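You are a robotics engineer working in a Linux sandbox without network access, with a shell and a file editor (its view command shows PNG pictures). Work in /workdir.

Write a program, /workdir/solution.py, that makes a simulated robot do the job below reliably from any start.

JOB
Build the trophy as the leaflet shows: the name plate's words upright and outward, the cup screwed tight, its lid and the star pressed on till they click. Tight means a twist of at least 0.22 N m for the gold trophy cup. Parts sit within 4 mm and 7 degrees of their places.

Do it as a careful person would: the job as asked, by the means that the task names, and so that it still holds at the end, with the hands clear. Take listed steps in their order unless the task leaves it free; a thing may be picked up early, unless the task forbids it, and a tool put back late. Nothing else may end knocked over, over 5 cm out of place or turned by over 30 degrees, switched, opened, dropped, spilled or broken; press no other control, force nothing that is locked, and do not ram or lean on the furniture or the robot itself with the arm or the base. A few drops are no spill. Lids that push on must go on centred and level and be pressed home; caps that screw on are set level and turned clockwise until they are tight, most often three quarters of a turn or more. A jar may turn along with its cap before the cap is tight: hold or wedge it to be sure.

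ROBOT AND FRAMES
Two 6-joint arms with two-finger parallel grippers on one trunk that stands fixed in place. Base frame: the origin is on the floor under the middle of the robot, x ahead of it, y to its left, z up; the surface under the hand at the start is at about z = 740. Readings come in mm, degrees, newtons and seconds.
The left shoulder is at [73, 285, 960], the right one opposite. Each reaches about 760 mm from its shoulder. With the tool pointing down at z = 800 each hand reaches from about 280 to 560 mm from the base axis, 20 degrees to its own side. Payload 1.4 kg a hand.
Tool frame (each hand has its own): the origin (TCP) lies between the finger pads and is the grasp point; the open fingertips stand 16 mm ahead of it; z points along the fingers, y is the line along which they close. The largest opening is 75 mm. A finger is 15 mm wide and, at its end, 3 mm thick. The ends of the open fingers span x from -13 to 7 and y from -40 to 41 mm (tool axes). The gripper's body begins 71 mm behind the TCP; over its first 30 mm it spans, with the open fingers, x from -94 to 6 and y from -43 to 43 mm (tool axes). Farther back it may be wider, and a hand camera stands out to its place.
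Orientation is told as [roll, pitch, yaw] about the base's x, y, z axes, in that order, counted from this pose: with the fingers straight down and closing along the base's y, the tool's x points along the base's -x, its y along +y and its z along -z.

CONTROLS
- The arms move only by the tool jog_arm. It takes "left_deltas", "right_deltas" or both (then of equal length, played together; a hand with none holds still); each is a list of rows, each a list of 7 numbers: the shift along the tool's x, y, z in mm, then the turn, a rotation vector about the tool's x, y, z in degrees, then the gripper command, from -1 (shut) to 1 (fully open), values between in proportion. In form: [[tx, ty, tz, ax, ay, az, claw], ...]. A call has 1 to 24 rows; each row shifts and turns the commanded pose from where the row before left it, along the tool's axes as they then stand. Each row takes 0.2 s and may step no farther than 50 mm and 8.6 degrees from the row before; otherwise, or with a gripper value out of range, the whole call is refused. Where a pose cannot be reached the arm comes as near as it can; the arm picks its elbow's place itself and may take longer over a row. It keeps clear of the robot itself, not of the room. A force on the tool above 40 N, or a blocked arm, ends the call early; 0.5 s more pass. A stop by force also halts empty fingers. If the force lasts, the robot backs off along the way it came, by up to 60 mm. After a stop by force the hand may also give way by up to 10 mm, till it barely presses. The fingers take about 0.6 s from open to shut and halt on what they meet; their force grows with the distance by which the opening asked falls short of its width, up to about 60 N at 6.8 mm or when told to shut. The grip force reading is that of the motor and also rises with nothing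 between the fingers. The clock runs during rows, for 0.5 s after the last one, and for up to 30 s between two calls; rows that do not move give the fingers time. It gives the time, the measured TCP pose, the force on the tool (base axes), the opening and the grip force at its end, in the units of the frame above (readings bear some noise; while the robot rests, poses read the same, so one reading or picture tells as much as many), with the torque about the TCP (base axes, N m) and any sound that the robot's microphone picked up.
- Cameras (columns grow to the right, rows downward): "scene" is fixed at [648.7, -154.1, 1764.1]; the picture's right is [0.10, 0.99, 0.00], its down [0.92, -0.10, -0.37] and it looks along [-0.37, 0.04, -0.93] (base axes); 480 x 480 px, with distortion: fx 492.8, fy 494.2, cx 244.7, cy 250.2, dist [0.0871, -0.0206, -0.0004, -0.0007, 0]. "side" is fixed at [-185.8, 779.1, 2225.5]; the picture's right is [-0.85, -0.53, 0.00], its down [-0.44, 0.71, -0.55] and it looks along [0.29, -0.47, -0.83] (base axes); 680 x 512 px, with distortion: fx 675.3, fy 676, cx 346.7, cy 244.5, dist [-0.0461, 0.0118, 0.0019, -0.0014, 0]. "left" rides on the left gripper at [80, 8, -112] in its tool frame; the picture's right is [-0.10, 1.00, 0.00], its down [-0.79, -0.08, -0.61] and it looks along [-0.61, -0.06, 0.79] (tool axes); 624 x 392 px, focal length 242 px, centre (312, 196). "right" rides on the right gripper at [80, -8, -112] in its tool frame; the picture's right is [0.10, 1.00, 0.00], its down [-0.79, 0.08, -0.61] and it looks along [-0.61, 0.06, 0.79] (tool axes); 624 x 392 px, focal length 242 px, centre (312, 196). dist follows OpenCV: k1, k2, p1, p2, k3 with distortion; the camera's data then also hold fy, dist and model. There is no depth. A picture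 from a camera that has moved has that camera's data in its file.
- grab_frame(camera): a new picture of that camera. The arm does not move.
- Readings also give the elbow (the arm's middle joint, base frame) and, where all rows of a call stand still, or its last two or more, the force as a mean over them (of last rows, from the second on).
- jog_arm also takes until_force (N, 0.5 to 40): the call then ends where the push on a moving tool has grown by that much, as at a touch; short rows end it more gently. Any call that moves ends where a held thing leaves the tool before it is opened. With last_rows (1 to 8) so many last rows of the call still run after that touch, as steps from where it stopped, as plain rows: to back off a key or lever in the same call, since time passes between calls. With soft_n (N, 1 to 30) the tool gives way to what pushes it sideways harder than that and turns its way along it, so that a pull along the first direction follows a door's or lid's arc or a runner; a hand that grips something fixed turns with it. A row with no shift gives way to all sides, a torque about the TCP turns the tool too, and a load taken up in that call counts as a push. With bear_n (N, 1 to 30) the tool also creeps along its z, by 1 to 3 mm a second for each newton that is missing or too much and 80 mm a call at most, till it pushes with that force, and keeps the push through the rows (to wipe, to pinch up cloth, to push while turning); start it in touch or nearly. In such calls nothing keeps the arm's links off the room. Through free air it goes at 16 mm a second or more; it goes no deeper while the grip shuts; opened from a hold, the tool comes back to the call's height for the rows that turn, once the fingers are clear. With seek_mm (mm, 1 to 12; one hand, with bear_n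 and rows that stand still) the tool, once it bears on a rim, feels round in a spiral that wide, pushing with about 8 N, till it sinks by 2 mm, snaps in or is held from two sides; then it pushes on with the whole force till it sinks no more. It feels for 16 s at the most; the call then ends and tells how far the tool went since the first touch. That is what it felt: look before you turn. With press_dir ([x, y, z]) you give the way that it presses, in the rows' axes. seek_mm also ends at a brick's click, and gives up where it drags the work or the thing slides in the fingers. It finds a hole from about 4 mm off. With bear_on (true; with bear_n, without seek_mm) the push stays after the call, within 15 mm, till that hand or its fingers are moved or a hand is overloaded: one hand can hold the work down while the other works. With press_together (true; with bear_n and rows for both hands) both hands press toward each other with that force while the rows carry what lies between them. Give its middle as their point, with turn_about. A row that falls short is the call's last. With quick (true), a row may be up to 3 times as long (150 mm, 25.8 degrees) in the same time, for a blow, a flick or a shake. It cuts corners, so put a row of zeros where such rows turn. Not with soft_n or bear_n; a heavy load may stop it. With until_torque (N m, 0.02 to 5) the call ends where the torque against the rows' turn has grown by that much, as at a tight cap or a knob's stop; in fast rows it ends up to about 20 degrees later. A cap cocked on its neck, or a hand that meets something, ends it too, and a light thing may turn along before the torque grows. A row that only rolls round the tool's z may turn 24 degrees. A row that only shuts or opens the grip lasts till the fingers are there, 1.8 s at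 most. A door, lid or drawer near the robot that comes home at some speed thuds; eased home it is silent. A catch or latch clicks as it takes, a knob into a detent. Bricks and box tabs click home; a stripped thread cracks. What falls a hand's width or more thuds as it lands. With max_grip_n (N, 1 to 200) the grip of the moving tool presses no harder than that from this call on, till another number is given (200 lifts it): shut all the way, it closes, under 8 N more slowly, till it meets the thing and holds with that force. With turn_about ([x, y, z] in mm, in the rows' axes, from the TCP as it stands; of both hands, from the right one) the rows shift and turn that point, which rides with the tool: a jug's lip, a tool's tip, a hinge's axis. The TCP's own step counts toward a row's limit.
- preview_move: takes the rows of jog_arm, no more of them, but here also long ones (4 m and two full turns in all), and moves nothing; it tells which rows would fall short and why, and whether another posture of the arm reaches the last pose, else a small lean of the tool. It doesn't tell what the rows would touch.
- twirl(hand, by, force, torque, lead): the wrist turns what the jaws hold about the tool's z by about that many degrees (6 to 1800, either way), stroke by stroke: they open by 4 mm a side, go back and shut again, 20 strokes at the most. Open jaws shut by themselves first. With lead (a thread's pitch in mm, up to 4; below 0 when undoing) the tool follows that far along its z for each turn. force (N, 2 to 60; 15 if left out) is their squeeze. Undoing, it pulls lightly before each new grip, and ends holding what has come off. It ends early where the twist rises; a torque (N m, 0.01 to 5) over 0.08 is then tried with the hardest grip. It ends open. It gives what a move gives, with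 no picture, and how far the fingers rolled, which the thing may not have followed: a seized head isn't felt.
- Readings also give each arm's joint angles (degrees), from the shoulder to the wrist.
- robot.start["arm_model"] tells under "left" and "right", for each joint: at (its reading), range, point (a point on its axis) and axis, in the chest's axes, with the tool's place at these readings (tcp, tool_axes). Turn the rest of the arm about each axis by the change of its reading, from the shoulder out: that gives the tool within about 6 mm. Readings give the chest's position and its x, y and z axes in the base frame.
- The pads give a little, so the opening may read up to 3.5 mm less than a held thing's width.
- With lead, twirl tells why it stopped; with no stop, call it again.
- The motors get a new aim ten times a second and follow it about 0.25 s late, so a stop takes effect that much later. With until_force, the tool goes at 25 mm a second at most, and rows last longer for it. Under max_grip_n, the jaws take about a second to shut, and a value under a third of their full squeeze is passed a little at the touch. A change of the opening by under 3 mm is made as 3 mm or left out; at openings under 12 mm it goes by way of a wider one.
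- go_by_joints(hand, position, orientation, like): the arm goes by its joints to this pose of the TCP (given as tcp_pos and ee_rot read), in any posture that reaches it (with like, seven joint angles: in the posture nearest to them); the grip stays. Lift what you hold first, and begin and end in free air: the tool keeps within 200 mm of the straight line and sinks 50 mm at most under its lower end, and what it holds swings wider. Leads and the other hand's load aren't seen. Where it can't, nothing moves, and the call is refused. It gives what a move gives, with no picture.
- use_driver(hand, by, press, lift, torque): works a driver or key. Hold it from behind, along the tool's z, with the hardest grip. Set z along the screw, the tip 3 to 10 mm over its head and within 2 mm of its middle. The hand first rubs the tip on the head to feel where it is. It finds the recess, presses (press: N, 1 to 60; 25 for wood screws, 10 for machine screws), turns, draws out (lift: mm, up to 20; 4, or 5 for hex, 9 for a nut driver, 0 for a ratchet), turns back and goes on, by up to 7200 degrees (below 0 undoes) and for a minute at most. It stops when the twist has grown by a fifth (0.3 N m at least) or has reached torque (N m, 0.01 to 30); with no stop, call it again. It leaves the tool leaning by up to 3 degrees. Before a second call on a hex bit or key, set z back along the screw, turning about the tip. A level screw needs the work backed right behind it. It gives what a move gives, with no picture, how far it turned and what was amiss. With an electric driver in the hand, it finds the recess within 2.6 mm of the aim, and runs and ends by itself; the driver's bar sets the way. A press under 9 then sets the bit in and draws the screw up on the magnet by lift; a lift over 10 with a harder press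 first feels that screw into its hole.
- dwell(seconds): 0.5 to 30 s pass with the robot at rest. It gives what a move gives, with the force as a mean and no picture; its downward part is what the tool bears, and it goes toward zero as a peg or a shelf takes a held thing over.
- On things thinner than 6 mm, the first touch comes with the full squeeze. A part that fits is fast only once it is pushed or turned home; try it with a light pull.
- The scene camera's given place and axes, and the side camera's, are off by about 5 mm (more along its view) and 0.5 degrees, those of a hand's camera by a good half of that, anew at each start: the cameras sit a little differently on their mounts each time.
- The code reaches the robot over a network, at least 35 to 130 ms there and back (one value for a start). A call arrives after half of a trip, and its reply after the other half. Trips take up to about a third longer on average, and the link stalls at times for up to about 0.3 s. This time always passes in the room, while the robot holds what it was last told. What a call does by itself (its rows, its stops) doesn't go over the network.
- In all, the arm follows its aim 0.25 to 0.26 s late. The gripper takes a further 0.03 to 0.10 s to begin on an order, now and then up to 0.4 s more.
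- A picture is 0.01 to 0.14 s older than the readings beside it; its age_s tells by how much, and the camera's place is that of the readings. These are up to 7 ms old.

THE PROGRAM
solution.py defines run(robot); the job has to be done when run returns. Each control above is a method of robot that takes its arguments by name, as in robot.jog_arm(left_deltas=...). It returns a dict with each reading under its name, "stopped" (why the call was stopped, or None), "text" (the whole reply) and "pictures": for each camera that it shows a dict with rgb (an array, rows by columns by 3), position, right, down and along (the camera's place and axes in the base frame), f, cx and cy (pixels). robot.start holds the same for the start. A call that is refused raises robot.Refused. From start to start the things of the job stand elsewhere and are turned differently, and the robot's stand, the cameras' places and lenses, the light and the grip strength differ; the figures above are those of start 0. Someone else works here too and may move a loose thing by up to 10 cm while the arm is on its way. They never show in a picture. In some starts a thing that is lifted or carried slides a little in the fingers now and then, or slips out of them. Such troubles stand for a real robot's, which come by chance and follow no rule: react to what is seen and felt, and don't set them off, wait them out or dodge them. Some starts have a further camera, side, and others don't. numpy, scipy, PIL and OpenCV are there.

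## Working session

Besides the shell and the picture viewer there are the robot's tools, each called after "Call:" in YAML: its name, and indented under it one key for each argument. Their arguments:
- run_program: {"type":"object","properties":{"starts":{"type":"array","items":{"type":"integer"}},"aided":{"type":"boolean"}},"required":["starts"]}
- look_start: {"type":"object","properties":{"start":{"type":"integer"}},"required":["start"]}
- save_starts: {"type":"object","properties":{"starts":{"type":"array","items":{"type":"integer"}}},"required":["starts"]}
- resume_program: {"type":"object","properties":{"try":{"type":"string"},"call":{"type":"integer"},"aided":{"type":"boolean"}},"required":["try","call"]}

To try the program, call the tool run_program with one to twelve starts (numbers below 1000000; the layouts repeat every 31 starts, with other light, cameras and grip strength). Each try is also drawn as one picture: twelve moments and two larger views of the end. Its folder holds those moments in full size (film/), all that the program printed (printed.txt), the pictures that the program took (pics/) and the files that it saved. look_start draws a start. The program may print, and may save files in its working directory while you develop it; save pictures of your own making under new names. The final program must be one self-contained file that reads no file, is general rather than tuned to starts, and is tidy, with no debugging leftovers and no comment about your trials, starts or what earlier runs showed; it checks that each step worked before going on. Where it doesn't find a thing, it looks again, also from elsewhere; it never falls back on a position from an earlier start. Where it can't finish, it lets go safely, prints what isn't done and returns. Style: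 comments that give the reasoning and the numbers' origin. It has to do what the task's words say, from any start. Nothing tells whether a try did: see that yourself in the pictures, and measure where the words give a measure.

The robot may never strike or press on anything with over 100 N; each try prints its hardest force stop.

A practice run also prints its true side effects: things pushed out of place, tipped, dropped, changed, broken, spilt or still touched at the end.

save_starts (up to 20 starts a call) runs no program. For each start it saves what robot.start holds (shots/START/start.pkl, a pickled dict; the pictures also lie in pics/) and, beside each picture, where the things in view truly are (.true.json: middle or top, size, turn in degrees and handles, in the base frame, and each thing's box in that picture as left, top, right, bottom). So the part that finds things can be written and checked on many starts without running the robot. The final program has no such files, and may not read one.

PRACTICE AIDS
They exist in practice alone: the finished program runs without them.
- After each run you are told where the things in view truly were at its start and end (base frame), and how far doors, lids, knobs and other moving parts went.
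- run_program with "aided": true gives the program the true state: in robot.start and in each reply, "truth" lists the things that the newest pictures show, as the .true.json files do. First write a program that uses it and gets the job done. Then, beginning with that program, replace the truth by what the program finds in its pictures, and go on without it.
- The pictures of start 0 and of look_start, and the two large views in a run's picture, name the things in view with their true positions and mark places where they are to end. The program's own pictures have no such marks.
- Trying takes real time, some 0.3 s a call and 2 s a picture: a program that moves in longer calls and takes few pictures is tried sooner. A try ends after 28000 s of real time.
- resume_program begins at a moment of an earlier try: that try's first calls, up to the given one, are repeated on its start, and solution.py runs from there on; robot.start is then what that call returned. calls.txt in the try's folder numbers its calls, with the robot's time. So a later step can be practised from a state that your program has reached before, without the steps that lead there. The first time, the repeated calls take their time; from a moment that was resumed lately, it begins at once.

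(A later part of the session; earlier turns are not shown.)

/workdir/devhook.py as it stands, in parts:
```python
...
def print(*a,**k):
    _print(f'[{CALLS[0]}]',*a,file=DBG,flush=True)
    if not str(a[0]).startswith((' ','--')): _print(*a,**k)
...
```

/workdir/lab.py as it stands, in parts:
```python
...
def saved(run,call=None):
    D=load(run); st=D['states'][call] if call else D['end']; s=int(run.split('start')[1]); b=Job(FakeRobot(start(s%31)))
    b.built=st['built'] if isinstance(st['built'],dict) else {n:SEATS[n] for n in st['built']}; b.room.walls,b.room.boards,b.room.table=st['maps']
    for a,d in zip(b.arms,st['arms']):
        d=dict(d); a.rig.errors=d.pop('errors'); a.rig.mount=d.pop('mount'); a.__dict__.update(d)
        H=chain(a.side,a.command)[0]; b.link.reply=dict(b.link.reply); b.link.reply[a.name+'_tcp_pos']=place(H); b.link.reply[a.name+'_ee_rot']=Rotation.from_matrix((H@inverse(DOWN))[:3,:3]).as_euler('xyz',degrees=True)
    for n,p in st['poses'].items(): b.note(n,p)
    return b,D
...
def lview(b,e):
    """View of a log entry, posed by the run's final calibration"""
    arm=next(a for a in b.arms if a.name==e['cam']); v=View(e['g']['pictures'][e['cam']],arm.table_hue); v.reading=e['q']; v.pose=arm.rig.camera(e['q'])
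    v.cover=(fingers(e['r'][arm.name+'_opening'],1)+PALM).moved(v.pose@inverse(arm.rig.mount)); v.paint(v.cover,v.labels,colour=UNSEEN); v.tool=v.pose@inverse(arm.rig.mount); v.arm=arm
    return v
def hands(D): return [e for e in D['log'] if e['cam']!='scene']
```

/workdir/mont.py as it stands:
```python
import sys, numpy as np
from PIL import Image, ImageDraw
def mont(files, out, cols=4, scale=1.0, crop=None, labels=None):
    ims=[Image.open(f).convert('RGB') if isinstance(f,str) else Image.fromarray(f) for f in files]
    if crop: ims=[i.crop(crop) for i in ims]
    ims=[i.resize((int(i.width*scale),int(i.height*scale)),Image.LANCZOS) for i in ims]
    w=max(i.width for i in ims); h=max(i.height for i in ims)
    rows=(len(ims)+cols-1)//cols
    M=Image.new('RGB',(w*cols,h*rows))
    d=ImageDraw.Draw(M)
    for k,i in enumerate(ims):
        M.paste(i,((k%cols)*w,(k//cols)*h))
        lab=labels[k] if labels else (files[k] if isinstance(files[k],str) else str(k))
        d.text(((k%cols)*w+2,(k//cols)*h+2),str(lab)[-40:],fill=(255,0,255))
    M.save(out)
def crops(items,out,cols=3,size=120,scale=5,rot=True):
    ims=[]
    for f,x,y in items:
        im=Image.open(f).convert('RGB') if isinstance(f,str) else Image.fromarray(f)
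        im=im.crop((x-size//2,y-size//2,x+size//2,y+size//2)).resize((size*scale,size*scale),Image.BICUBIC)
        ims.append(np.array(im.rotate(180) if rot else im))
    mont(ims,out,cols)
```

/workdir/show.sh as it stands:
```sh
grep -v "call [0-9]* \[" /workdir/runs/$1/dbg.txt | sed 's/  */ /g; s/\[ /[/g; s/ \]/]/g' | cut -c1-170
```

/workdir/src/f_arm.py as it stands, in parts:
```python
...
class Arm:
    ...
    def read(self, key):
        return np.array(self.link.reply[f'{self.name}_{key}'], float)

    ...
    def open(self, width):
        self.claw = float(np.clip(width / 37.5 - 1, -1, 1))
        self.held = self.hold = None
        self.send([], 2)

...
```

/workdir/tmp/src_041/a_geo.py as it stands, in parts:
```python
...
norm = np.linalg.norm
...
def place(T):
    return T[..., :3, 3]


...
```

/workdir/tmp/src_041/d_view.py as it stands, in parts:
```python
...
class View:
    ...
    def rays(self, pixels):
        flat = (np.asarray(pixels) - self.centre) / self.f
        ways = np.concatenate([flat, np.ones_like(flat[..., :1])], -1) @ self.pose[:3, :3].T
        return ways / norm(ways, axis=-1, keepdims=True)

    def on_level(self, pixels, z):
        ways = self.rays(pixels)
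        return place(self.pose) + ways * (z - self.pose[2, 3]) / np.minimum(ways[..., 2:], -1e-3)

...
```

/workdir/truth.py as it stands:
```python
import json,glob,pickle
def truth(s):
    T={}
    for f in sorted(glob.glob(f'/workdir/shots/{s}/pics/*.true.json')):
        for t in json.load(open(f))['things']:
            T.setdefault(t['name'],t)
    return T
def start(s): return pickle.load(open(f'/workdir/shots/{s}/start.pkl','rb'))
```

View /workdir/tmp/o.png

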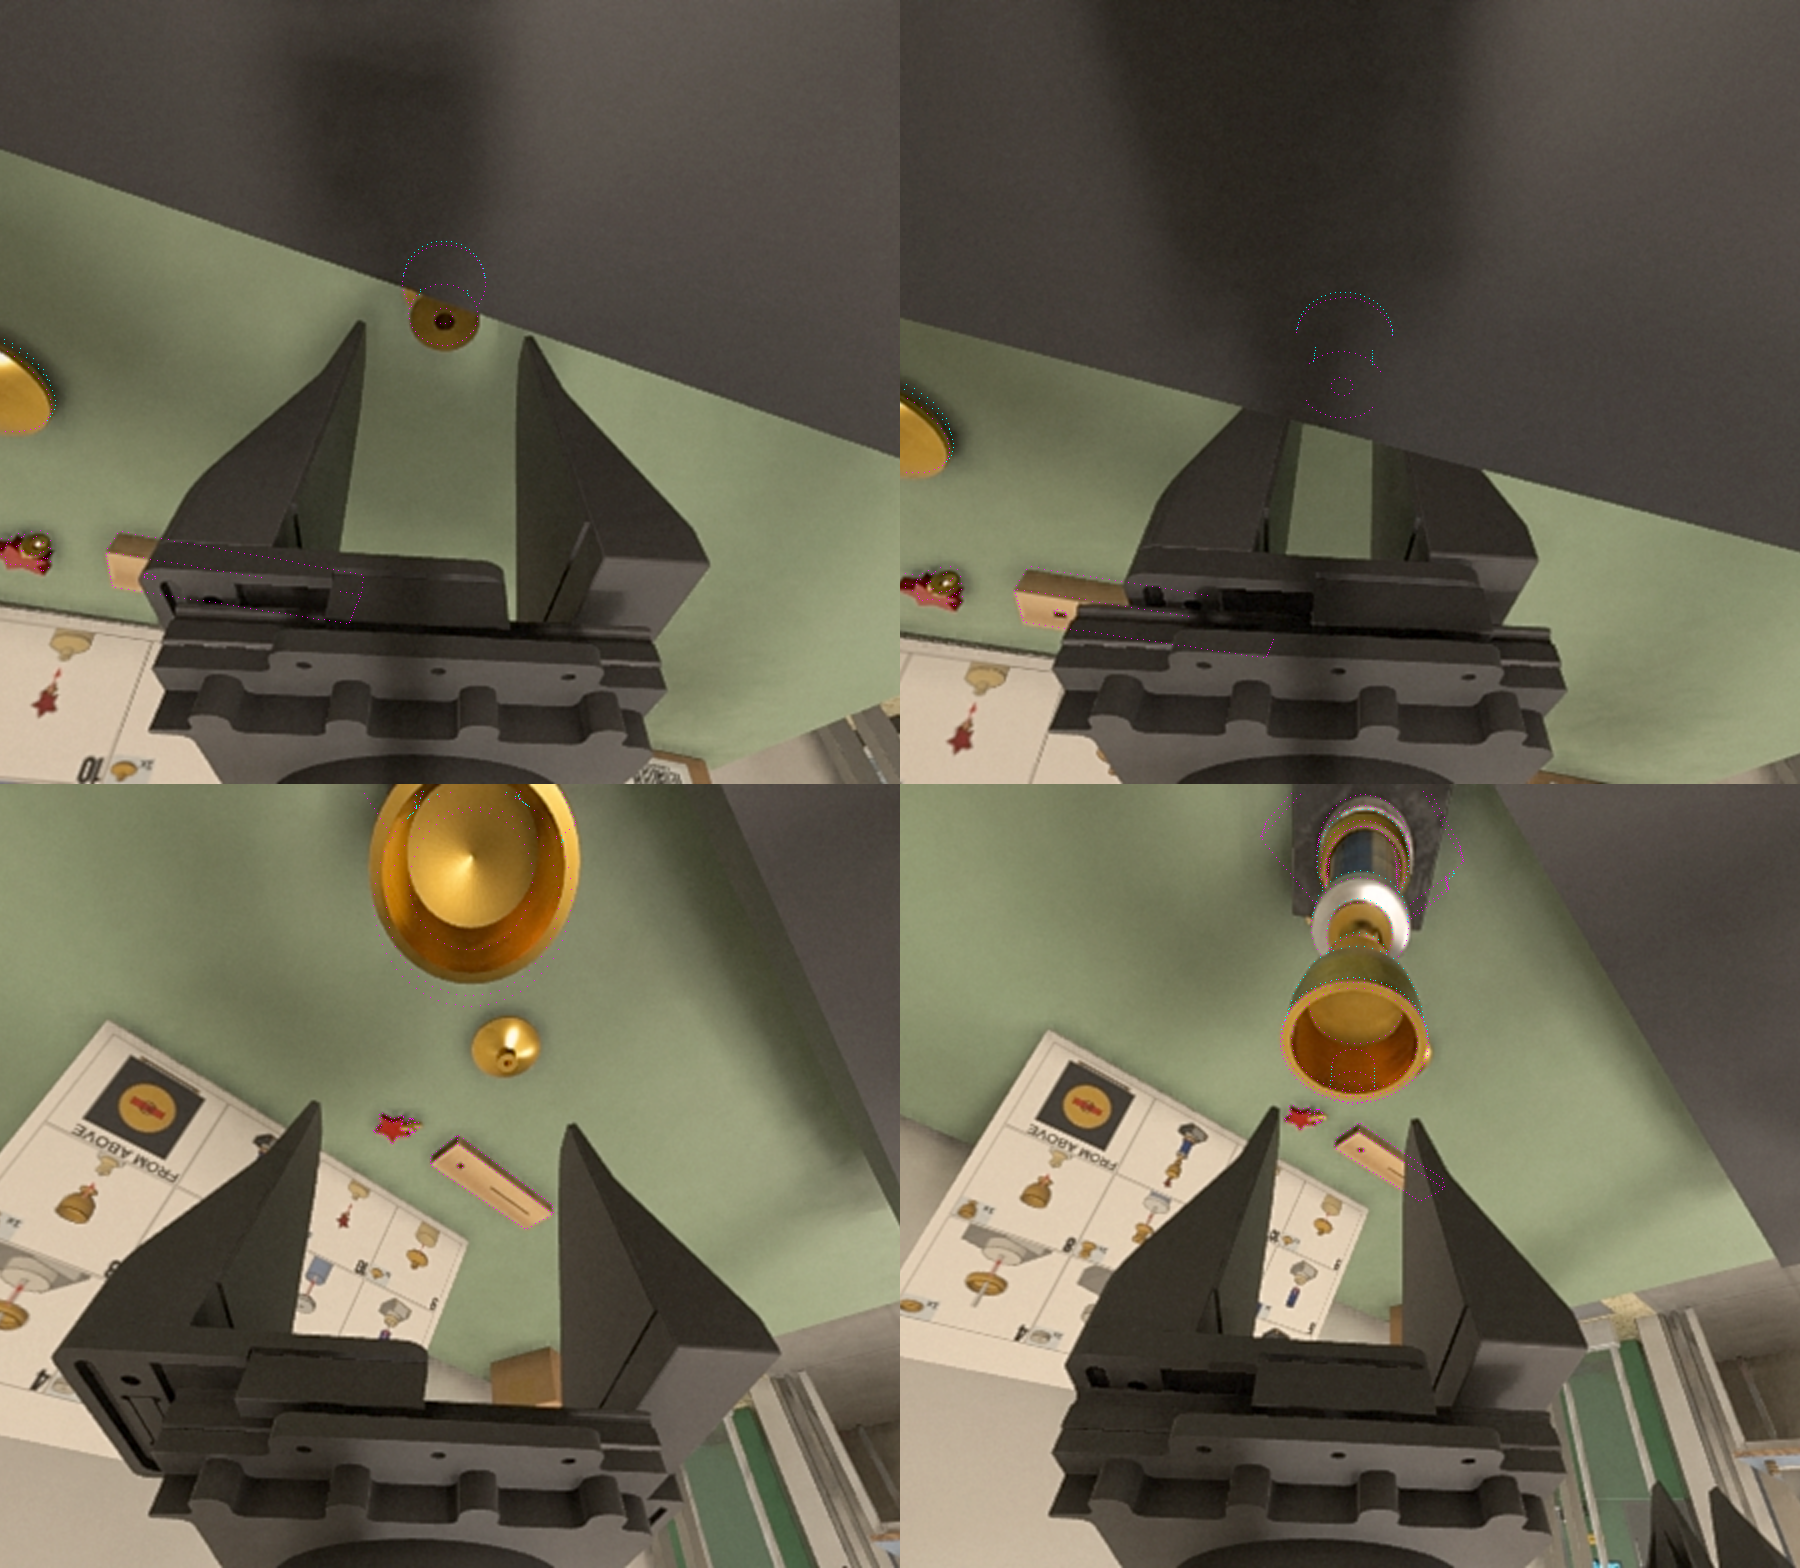

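```bash
cd /workdir && grep -l "left the tool" runs/*/dbg.txt; ./show.sh 046_start1 | awk -F'[][]' '$2>=165 && $2<=383' | grep -v "sight \(stand\|star\|lid\|cup\|stem\|top\|column\)\|truth" | cut -c1-110 | awk 'NR<32 || NR>44' | head -70
```

```text
runs/038_start8/dbg.txt
runs/041_start0/dbg.txt
runs/043_start8/dbg.txt
runs/046_start3/dbg.txt
runs/046_start4/dbg.txt
[166] sight dish 0.29 0.31 [-16.47 -42.91 1.3] [-0. -0. 0.]
[166] sight dish 0.38 0.46 [-23.26 -60.32 1.75] [0. 0. -0.]
[168] sight dish 0.3 0.3 [-9.29 -41.48 1.53] [-0. 0. 0.]
[168] sight dish 0.62 0.72 [-30.26 -61.68 2.01] [0. -0. 0.]
[170] sight dish 0.14 0.2 [-14.99 -1.73 -0.17] [-0. 0. -0.]
[170] sight dish 0.09 0.16 [-16.42 -41.8 0.98] [-0. -0. 0.]
[170] stock ['dish'] {'dish': array([204.08, -386.34, 740.])}
[170] bring dish right 1.5 15 252
[175] sight dish 0.75 0.84 [-2.17 5.24 2.91] [0.01 0.01 0.]
[182] shut dish 51.6 [-0.74 -0.8 3.34] [-0.42 0.43 -0.19]
[184] hold dish 0.59 0.71 [-0.19 0.05 -1.61] [0.02 2.21 0.] 51.6
[187] hold dish 0.78 0.81 [0.41 0.07 -0.42] [0.01 0.31 0.] 51.6
[187] sight base 0.72 0.72 [-1.7 -0. 1.33] [0.02 0.02 0.21]
[192] hold dish 0.77 0.8 [0.07 0.03 -0.04] [-0. 0.1 -0.] 51.6
[192] sight base 0.74 0.72 [0.55 0.4 1.5] [0.04 0.03 0.04]
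[192] -- over dish call 192 clock 353.2 cpu 32
[195] tap [-3.53 -3.55] [-3.31 -3.63 4.23] [-2.08 -2.13 2.48] [-2.8 2. 7.6]
[199] tap [0. 0.] [-0.01 -0.2 5.72] [1.31 2.11 2.69] [-1.6 -0.5 3.8]
[203] tap [-0.64 -0.88] [-1.15 -0.58 6.74] [-0.63 -0.13 2.48] [-3.7 2.5 9.1]
[207] tap [0.47 -1.42] [0.17 -1.02 6.64] [2.02 -1.53 2.24] [-2.2 0.9 4.3]
[211] tap [-0.16 -0.44] [-0.12 -0.04 7.13] [1.22 -1.07 2.07] [-3. 0.5 7.7]
[215] tap [-1.62 1.13] [-1.08 1.45 7.19] [-1.12 0.49 1.67] [-2. 0.5 5.3]
[219] tap [-1.51 -1.64] [-1.9 -1.46 6.79] [-1.36 -0.54 1.78] [-3. 1. 6.5]
[222] tap [0.92 0.25] [0.58 0.47 6.22] [1.1 1.85 1.81] [-1.3 -0.5 -1.3]
[226] tap [-0.71 -2.91] [-0.31 -2.49 6.36] [1.21 -3.26 1.77] [-1.2 -0.5 6.]
[229] tap [1.35 -0.1] [1.03 -0.2 5.72] [2.07 2.01 1.91] [-1.2 -0.8 3.5]
[233] tap [-1.85 1.37] [-1.93 1.6 5.97] [-1.64 1.61 1.27] [-0.8 1.8 4.9]
[237] tap [-1.4 -2.69] [-1.12 -2.26 6.45] [-0.41 -1.87 1.6] [-2.1 1. 8.2]
[241] tap [1.75 -0.73] [1.54 -0.99 5.94] [2.41 0.49 1.79] [-1.7 -1.4 4.3]
[245] tap [-1.23 1.87] [-1.32 2.02 5.83] [-1.21 1.41 0.53] [-1.9 -0.2 4.4]
[247] tap [-3.51 -0.72] [-3.24 -0.98 5.94] [-2.07 -1.9 1.37] [-1.3 1.6 5.5]
[294] sight base 0.75 0.7 [0.6 -5.25 0.51] [-0.05 0.07 0.16]
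[298] stock ['stem'] {}
[300] bring dish right 1.2 13 249
[304] hold dish 0.74 0.83 [-0.64 -0.03 0.58] [-0. 3.88 -0.] 51.6
[304] sight base 0.69 0.71 [0.72 4.5 1.28] [-0. 0.03 0.26]
[307] hold dish 0.73 0.82 [0.22 -0.03 -0.28] [-0.01 0.41 -0.] 51.6
[307] sight base 0.67 0.72 [-0.01 -0.53 0.12] [0.05 0.05 -0.6]
[307] -- over dish call 307 clock 517.1 cpu 35
[311] tap [-3.5 -3.57] [-3.32 -3.62 4.99] [-1.01 -2.61 2.41] [0. 0.5 2.2]
[314] tap [0. 0.] [0.01 -0.39 6.07] [1.57 1.73 3.76] [-2.5 0.7 7.6]
[318] tap [-0.72 -0.77] [-0.35 -0.62 7.59] [1.25 -1.65 3.6] [0.3 0.4 0.9]
[322] tap [-1.67 -0.1] [-0.57 -0.71 7.67] [0.42 -0.79 3.59] [-3. 1. 10.8]
[326] tap [-2.02 0.89] [-1.75 1.08 7.95] [-0.74 0.82 3.58] [-0.1 0.1 3.7]
[329] tap [-2.78 -0.63] [-2.44 -0.66 7.99] [-1.98 0. 3.29] [-2.2 1.1 7.9]
[333] tap [0.62 -0.11] [0.69 -0.24 7.7] [1.11 -0.19 3.6] [-4.1 1.6 12.1]
[337] tap [-0.94 1.95] [-1.23 2.1 7.96] [0.21 1.29 3.51] [-2.8 0.8 7.1]
[339] tap [-2. -1.59] [-2.33 -1.5 8.35] [-1.34 -1.06 3.71] [-1.7 0.3 5.2]
[343] tap [1.6 -0.04] [1.29 0.03 7.43] [2.49 1.19 3.57] [-3.3 0.2 7.9]
[347] tap [-1.4 -2.9] [-1.27 -3.03 8.65] [0.26 -3.2 3.5] [-0.2 0.5 0.9]
[349] tap [1.62 -1.19] [1.76 -1.54 7.69] [1.32 -0.89 3.41] [-2.7 0.8 10.2]
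[353] tap [-0.7 2.52] [-1.16 2.15 8.11] [-0.56 2.38 2.29] [-1.5 -0.8 0.5]
[357] tap [-3.28 1.39] [-3.3 1.56 7.78] [-2.64 2.16 3.12] [-1.9 0.3 6.6]
[361] tap [2.68 -1.06] [2.9 -0.88 8.09] [3.61 0.07 2.98] [-1.4 1.1 6.6]
[365] tap [0.33 2.44] [0.22 2.16 6.68] [0.51 1.79 3.21] [-3.5 0.5 9.4]
[369] tap [-1.53 -2.19] [-1.52 -2.05 7.21] [-1.02 -1.17 3.15] [-0.9 -0.1 4.5]
[373] tap [1.73 -3.19] [1.39 -3.23 7.68] [1.91 -3.73 -0.77] [1.3 0.2 0.3]
[374] deeper [2.17 -3.48 -2.73] [0.8 0.1 0.3]
[375] lower [0. 0.] 12.846510958955832 [0.48 -0. -12.77] [0.6 -0.3 -0.7]
[376] lower [0. 0.] 25.54437408083345 [0.62 0.33 -25.8] [0.6 0.2 0.7]
[377] lower [0. 0.] 41.803144956807614 [0.44 0.04 -42.49] [0.8 0.4 -0.3]
[378] lower [0. 0.] 58.486191856269215 [0.32 -0.33 -58.28] [-0.2 -0.2 1.]
[379] lower [0. 0.] 74.27991739292804 [0.64 0.22 -75.21] [-1. 1.2 0.4]
[380] lower [0. 0.] 79.90654588199521 [0.65 0.28 -81.05] [0. 0. 0.2]
[383] sight base 0.73 0.62 [0.67 -2.52 1.25] [0.13 -0.13 0.47]
[383] seated dish 0.78 0.8 [-0.28 0.35 3.38]
[383] -- dish put on call 383 clock 616.3 cpu 36
[383] bring column right 0.2 10 251
```

```bash
cd /workdir && ./show.sh 046_start3 | awk -F'[][]' '$2>=595 && $2<=782' | grep -v "sight \(stand\|base\|lid\|cup\|stem\|top\|column\)\|truth\|tap" | cut -c1-190 | head -70
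```

```text
[595] seated lid 0.9 0.89 [-0.49 0.18 1.09]
[595] -- lid pressed on call 595 clock 968.9 cpu 51
[595] move star left 0.9 [408. -128.91 747.9] -164.53445508054014 85.00000000000001
[599] sight star 0.75 0.75 [-0.05 -1.19 -0.45] [-0. 0.01 0.07]
[606] shut star 35.1 [0.54 -0.7 3.45] [0.19 0.1 -0.21]
[608] hold star 0.72 0.75 [1.02 0.75 0.12] [0.08 0.75 -1.62] 35.1
[611] hold star 0.73 0.74 [0.57 0.05 -0.45] [0.01 0.38 0.05] 35.1
[617] sight star 0.72 0.73 [1.94 -1.07 0.52] [-0.01 0.02 1.08]
[617] vault 6.208392369418549 [500. -140. 740.] 59.99999999999999
[623] sight star 0.81 0.8 [-0.42 0.79 1.82] [-0. 0. -0.71]
[630] shut star 35.6 [-0.31 -1.6 5.16] [0.44 0.57 0.42]
[632] hold star 0.81 0.79 [0.58 0.05 -0.64] [0.38 -0.18 -0.45] 35.6
[632] -- fetched call 632 clock 1028.4 cpu 52
[635] hold star 0.86 0.8 [0.23 -0.13 -0.44] [-0.35 -0.95 0.14] 35.6
[638] pressed [-0.11 0.51 -1.92] 59.437239021346016 [-3.65 0.09 11.86] [-0. 1. 0.] [0.47 0.17 4.04]
[640] swung [5.95 0.22 33.35] [0.1 -1. 3.6]
[641] trimmed [2.81 -0.53 34.21] [2.8 0.9 2.5]
[644] fits [(0.59, 3), (0.64, 10), (0.57, -6), (0.81, 21), (0.38, -13)]
[644] hold star 0.83 0.81 [12.34 1.85 -6.69] [-2.35 20.78 2.24] 35.4
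[644] swivel 34.74984748441105 [-3.05 0.03 10.55] [-0.05 1. -0.03] 35.4
[646] hold star 0.85 0.81 [0.64 -0.12 -0.48] [0.41 1.44 0.33] 35.4
[649] pressed [-0.4 1.16 -0.63] 36.16429531204399 [-3.14 -0.01 10.58] [-0.06 1. -0.02] [-0.27 0.46 4.67]
[650] swung [8.24 -0.7 34.77] [-0.1 -0.4 3.2]
[651] trimmed [3.42 -0.71 35.95] [2.4 1. 2.7]
[654] fits [(0.79, 10), (0.83, 13), (0.58, -4), (0.83, 14), (0.52, -13)]
[654] hold star 0.86 0.83 [8.18 0.55 -3.43] [-0.38 14.48 1.68] 35.4
[654] swivel 28.393344379977414 [-3.32 -0.06 10.43] [-0.08 1. -0.03] 35.4
[656] hold star 0.85 0.82 [-0.11 -0.04 0.01] [0.13 -0.27 0.15] 35.4
[659] pressed [-0.94 1.9 0.01] 28.114847641576592 [-3.27 -0.07 10.35] [-0.09 1. -0.03] [1.02 0.26 4.47]
[660] swung [6.24 -0.98 35.55] [-0.3 -0.4 4.1]
[661] trimmed [1.21 -1.61 36.45] [1.8 0.8 2.7]
[664] fits [(0.81, 5), (0.81, 6), (0.78, 3), (0.78, 7), (0.55, -13)]
[664] hold star 0.84 0.81 [3.63 0.62 -1.43] [-0.94 5.88 0.34] 35.4
[664] swivel 19.873362001327106 [-3.14 -0.07 10.04] [-0.09 0.99 -0.06] 35.4
[664] Mishap: the star does not swivel.
[664] fit_star>right_star
[665] -- mishap call 665 clock 1084.5 cpu 53
[673] Mishap: the right arm stopped: stopped in row 14 (right hand): the held thing left the tool; the commanded pose is now the measured one.
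[673] recover>take_stock>use>park>travel>swing>_traced>follow>send
[674] -- mishap call 674 clock 1097.6 cpu 53
[682] seated star 0.1 0.14 [0.15 0.05 -0.35]
[684] seated star 0.06 0.12 [-0.25 -0.03 -3.73]
[686] seated star 0.24 0.28 [-0. -0.37 -0.33]
[686] stock ['star'] {}
[689] seated star 0.34 0.0 [-0.09 0.05 -6.42]
[691] seated star 0.12 0.18 [-0.02 0.01 -2.22]
[693] seated star 0.36 0.0 [-0.01 -0.02 -1.92]
[693] stock ['star'] {'star': array([594.41, -172.36, 747.9])}
[693] move star right 2.7 [378.62 -78.96 747.9] 45.46554491945988 85.00000000000001
[697] sight star 0.79 0.78 [-0.84 0.6 -0.56] [0.02 0.01 -0.71]
[704] shut star 35.4 [0.29 0.54 1.62] [-0.43 -0.24 -1.14]
[706] hold star 0.77 0.77 [-0.15 -0.14 0.64] [-2.04 1.55 0.34] 35.1
[710] hold star 0.71 0.74 [1.08 -0.49 1.9] [0.31 4.89 0.93] 35.1
[716] sight star 0.7 0.72 [-1.74 2.67 0.95] [-0.01 0.01 0.19]
[716] vault 6.278183565435646 [500. -140. 740.] 59.99999999999999
[720] sight star 0.82 0.81 [-0.37 -1.78 1.82] [-0. 0. -0.06]
[727] shut star 35.6 [-1.96 1.19 4.84] [-0.38 0.4 0.89]
[729] hold star 0.83 0.84 [1.22 0.49 -0.76] [-0.2 -1.18 1.12] 35.6
[729] -- fetched call 729 clock 1192.3 cpu 57
[732] hold star 0.89 0.81 [0.08 0.15 -0.24] [-0.52 -0.11 -0.13] 35.6
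[735] pressed [0.62 2.29 -1.7] 58.69482993501697 [-3.68 -0.13 11.1] [-0.02 1. -0.03] [0.47 0.22 3.84]
[737] swung [7.04 0.26 33.84] [-0.5 0.3 1.8]
[738] trimmed [2.9 0.46 35.21] [3.5 1.7 2.]
[741] fits [(0.65, 6), (0.82, 16), (0.56, -7), (0.83, 18), (0.51, -14)]
[741] hold star 0.85 0.83 [10.09 -1.14 -5.11] [1.2 17.69 -2.2] 35.4
[741] swivel 31.727315717866826 [-3.79 -0.05 10.27] [0.03 1. -0.02] 35.4
[743] hold star 0.84 0.81 [0.24 0.01 -0.2] [-0.04 0.47 -0.07] 35.4
[746] pressed [0.49 -0.86 -0.52] 32.19923176203937 [-3.8 -0.04 10.22] [0.03 1. -0.02] [0.28 0.29 4.37]
[747] swung [6.14 -0.53 35.43] [-0.3 0.5 3.2]
[748] trimmed [0.75 -0.62 36.1] [1.3 0.8 2.8]
```

```bash
cd /workdir && cat > tmp/taps.py <<'E'
import re,glob,sys,numpy as np
np.set_printoptions(precision=2,suppress=True,linewidth=150)
R={}
for f in sorted(sum((glob.glob(f'/workdir/runs/{p}_start*/dbg.txt') for p in sys.argv[1:]),[])):
    name=None; taps=[]; lean=0
    for l in open(f):
        t=l.split('] ',1)[-1].strip()
        if t.startswith('bring'): w=t.split(); name=w[1]; lean=float(w[4]) if len(w)>4 else 0; taps=[]
        v=[np.array(x.split(),float) for x in re.findall(r'\[([-\d. ]+)\]',t)] if t.startswith(('tap','deeper')) else None
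        if t.startswith('tap') and len(v)>=3: taps.append(v)
        if t.startswith(('lower','press','sight','Mishap')) and len(taps)>1:
            if not t.startswith('Mishap'):
                y=taps[0][0]/np.linalg.norm(taps[0][0]); los=np.array([y[1],-y[0]]); hole=taps[-1][2][:2]
                miss=[k[2][2] for k in taps[:-1]]
                R.setdefault(name,[]).append((miss[0],np.median(miss),hole@los,hole@y,len(taps),lean))
            taps=[]
for n,r in R.items():
    r=np.array(r); print(n,len(r),'mean',r.mean(0),'sd',r.std(0),'corr',np.corrcoef(r[:,0],r[:,2])[0,1].round(2),'slope',np.polyfit(r[:,0],r[:,2],1))
    print('   ',' '.join(f'{a:.1f}>{c:.1f},{d:.1f}({int(e)})' for a,b,c,d,e,_ in r[np.argsort(r[:,0])]))
E
python tmp/taps.py 04[1-6]
```

```text
drum 8 mean [0.42 0.08 0.23 0.49 3.   6.25] sd [0.86 0.78 1.15 0.92 1.32 6.96] corr -0.59 slope [-0.78  0.56]
    -0.8>2.1,0.5(2) -0.5>-0.5,0.5(2) -0.2>0.6,0.6(2) 0.1>0.4,0.3(3) 0.7>1.6,2.6(6) 0.8>-0.5,-0.0(4) 1.5>-0.1,0.2(2) 1.7>-1.7,-0.8(3)
dish 7 mean [ 1.69  1.69 -0.44  0.57  4.71  4.  ] sd [0.52 0.98 1.49 0.86 5.52 5.1 ] corr -0.53 slope [-1.52  2.13]
    1.0>-0.5,0.1(2) 1.2>0.6,2.2(5) 1.4>-0.2,0.1(2) 1.6>0.6,-0.1(2) 1.7>0.5,-0.4(2) 2.4>-4.0,1.3(18) 2.5>-0.1,0.7(2)
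column 7 mean [ 0.73  0.37 -0.54  0.81  4.71  8.57] sd [0.81 0.63 0.82 0.77 3.19 2.26] corr 0.2 slope [ 0.21 -0.69]
    -0.6>-1.0,-0.1(2) 0.2>-1.4,0.9(5) 0.3>0.2,0.2(2) 0.4>0.1,0.2(3) 1.4>-1.9,1.7(5) 1.6>0.4,2.1(12) 1.7>-0.1,0.7(4)
top 7 mean [1.31 1.31 0.22 0.17 2.   3.57] sd [0.51 0.51 0.67 0.55 0.   5.15] corr 0.24 slope [ 0.32 -0.2 ]
    0.7>-0.5,0.1(2) 1.0>-0.1,0.0(2) 1.1>-0.6,-0.7(2) 1.2>0.8,-0.4(2) 1.2>1.4,0.7(2) 1.8>0.3,0.9(2) 2.3>0.1,0.5(2)
stem 7 mean [-0.27 -0.48 -0.17  0.02  2.29  8.24] sd [0.51 0.74 0.36 0.49 0.7  5.61] corr 0.37 slope [ 0.26 -0.1 ]
    -0.9>0.1,0.6(2) -0.7>-0.9,0.3(2) -0.7>-0.0,-0.5(2) -0.3>-0.4,-0.2(4) 0.0>-0.3,-0.5(2) 0.2>0.1,-0.3(2) 0.6>0.2,0.8(2)
cup 7 mean [ 1.71  1.42 -1.37 -0.19  5.43  9.29] sd [0.55 0.61 0.64 0.5  1.59 1.75] corr -0.52 slope [-0.61 -0.33]
    1.2>-1.1,0.0(5) 1.3>-1.4,-0.4(8) 1.4>-1.6,0.5(6) 1.5>-1.8,0.2(3) 1.7>-0.2,0.1(4) 1.8>-1.0,-0.6(5) 3.0>-2.4,-1.1(7)
lid 6 mean [ 0.46  0.35 -0.08  0.14  2.67 14.17] sd [1.66 1.5  1.2  0.27 1.49 1.86] corr -0.99 slope [-0.71  0.25]
    -1.4>1.3,0.5(2) -0.5>0.6,-0.2(2) -0.5>0.8,0.2(2) -0.4>0.2,-0.0(2) 2.3>-1.1,-0.1(2) 3.2>-2.2,0.5(6)
star 6 mean [-0.49 -0.98  0.88 -0.    5.17 24.36] sd [ 1.23  0.94  1.35  0.88  2.19 11.58] corr -0.99 slope [-1.09  0.34]
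    -2.9>3.6,0.8(7) -1.1>1.4,-0.2(3) -0.1>0.3,-0.3(3) 0.1>0.6,-1.7(9) 0.5>-0.3,0.9(5) 0.7>-0.3,0.6(4)
```

```bash
cd /workdir && cat > tmp/shelf.py <<'E'
exec(open('/workdir/lab.py').read())
b,D=saved('046_start4')
L={269:[(0,150),(899,456)],278:[(0,319),(899,552)],521:[(718,0),(899,355)],524:[(593,0),(868,473)]}
rows=[]
for e in hands(D):
    if e['call'] in L:
        v=lview(b,e); uv=(np.array(L[e['call']],float)+[174,0]+.5)/2-.5
        r=v.rays(uv); c=place(v.pose); print(e['call'],c,[v.on_level(uv,z)[:,:2].ravel() for z in (820,840)])
        rows+=[(w[2],-w[0],w[2]*c[0]-w[0]*c[2]) for w in r]
A=np.array(rows); s=np.linalg.lstsq(A[:,:2],A[:,2],rcond=None)[0]; print(s,A[:,:2]@s-A[:,2])
E
python tmp/shelf.py; sed -n 1,161p src/b_shapes.py | grep -n "class Model" -A48
```

```text
269 [130.39 145.91 916.83] [array([178.42,  76.1 , 177.77, 300.56]), array([168.5 ,  90.52, 167.99, 268.62])]
278 [128.84 149.3  895.97] [array([197.03,  83.42, 197.13, 292.92]), array([179.08, 100.76, 179.15, 255.11])]
521 [ 211.55 -181.58 1106.67] [array([149.05, -75.69, 137.87, 231.84]), array([153.41, -83.08, 143.01, 202.99])]
524 [ 148.28 -234.41 1109.75] [array([ 158.44, -141.2 ,  167.2 ,  494.09]), array([ 157.73, -147.63,  165.89,  443.81])]
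[156.74 864.9 ] [-0.44 -0.48 -0.    0.02  1.93 -4.13  0.12  2.78]
119:class Model:
120-    """Pieces, each with its pose in the model's frame."""
121-
122-    # Distances along a line of sight at which it is tested for cover: fine near the edge itself.
123-    SIGHT = np.r_[np.arange(0.6, 6, 0.6), np.arange(6, 30, 1.5), np.arange(30, 200, 3)]
124-
125-    def __init__(self, *pieces):
126-        self.pieces = [p if isinstance(p, tuple) else (p, np.eye(4)) for p in pieces]
127-
128-    def __add__(self, other):
129-        return Model(*self.pieces, *other.pieces)
130-
131-    def moved(self, T):
132-        return Model(*[(piece, T @ P) for piece, P in self.pieces])
133-
134-    @cached_property
135-    def points(self):
136-        return np.vstack([carry(T, np.vstack(piece.patches)) for piece, T in self.pieces])
137-
138-    @cached_property
139-    def middle(self):
140-        return (self.points.min(0) + self.points.max(0)) / 2
141-
142-    def hides(self, points, eye):
143-        ways = (eye - points) / norm(eye - points, axis=1, keepdims=True)
144-        hidden = np.zeros(len(points), bool)
145-        for piece, T in self.pieces:
146-            corners = np.vstack(piece.patches)
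147-            samples = carry(inverse(T), points)[:, None] + (ways @ T[:3, :3])[:, None] * self.SIGHT[:, None]
148-            near = ((samples > corners.min(0) - 1) & (samples < corners.max(0) + 1)).all(2)
149-            hidden[np.nonzero(near)[0][piece.inside(samples[near])]] = True
150-        return hidden
151-
152-    def edges(self, eye, step):
153-        """Rows of point, tangent and weight for the edges that the eye sees."""
154-        found = []
155-        for piece, T in self.pieces:
156-            E = piece.edges(carry(inverse(T), eye), step)
157-            found.append(np.c_[carry(T, E[:, :3]), E[:, 3:6] @ T[:3, :3].T, E[:, 6]])
158-        E = np.vstack(found)
159-        E = E[E[:, 6] > 0]
160-        E[:, 3:6] /= norm(E[:, 3:6], axis=1, keepdims=True)
161-        return E[~self.hides(E[:, :3], eye)]
```

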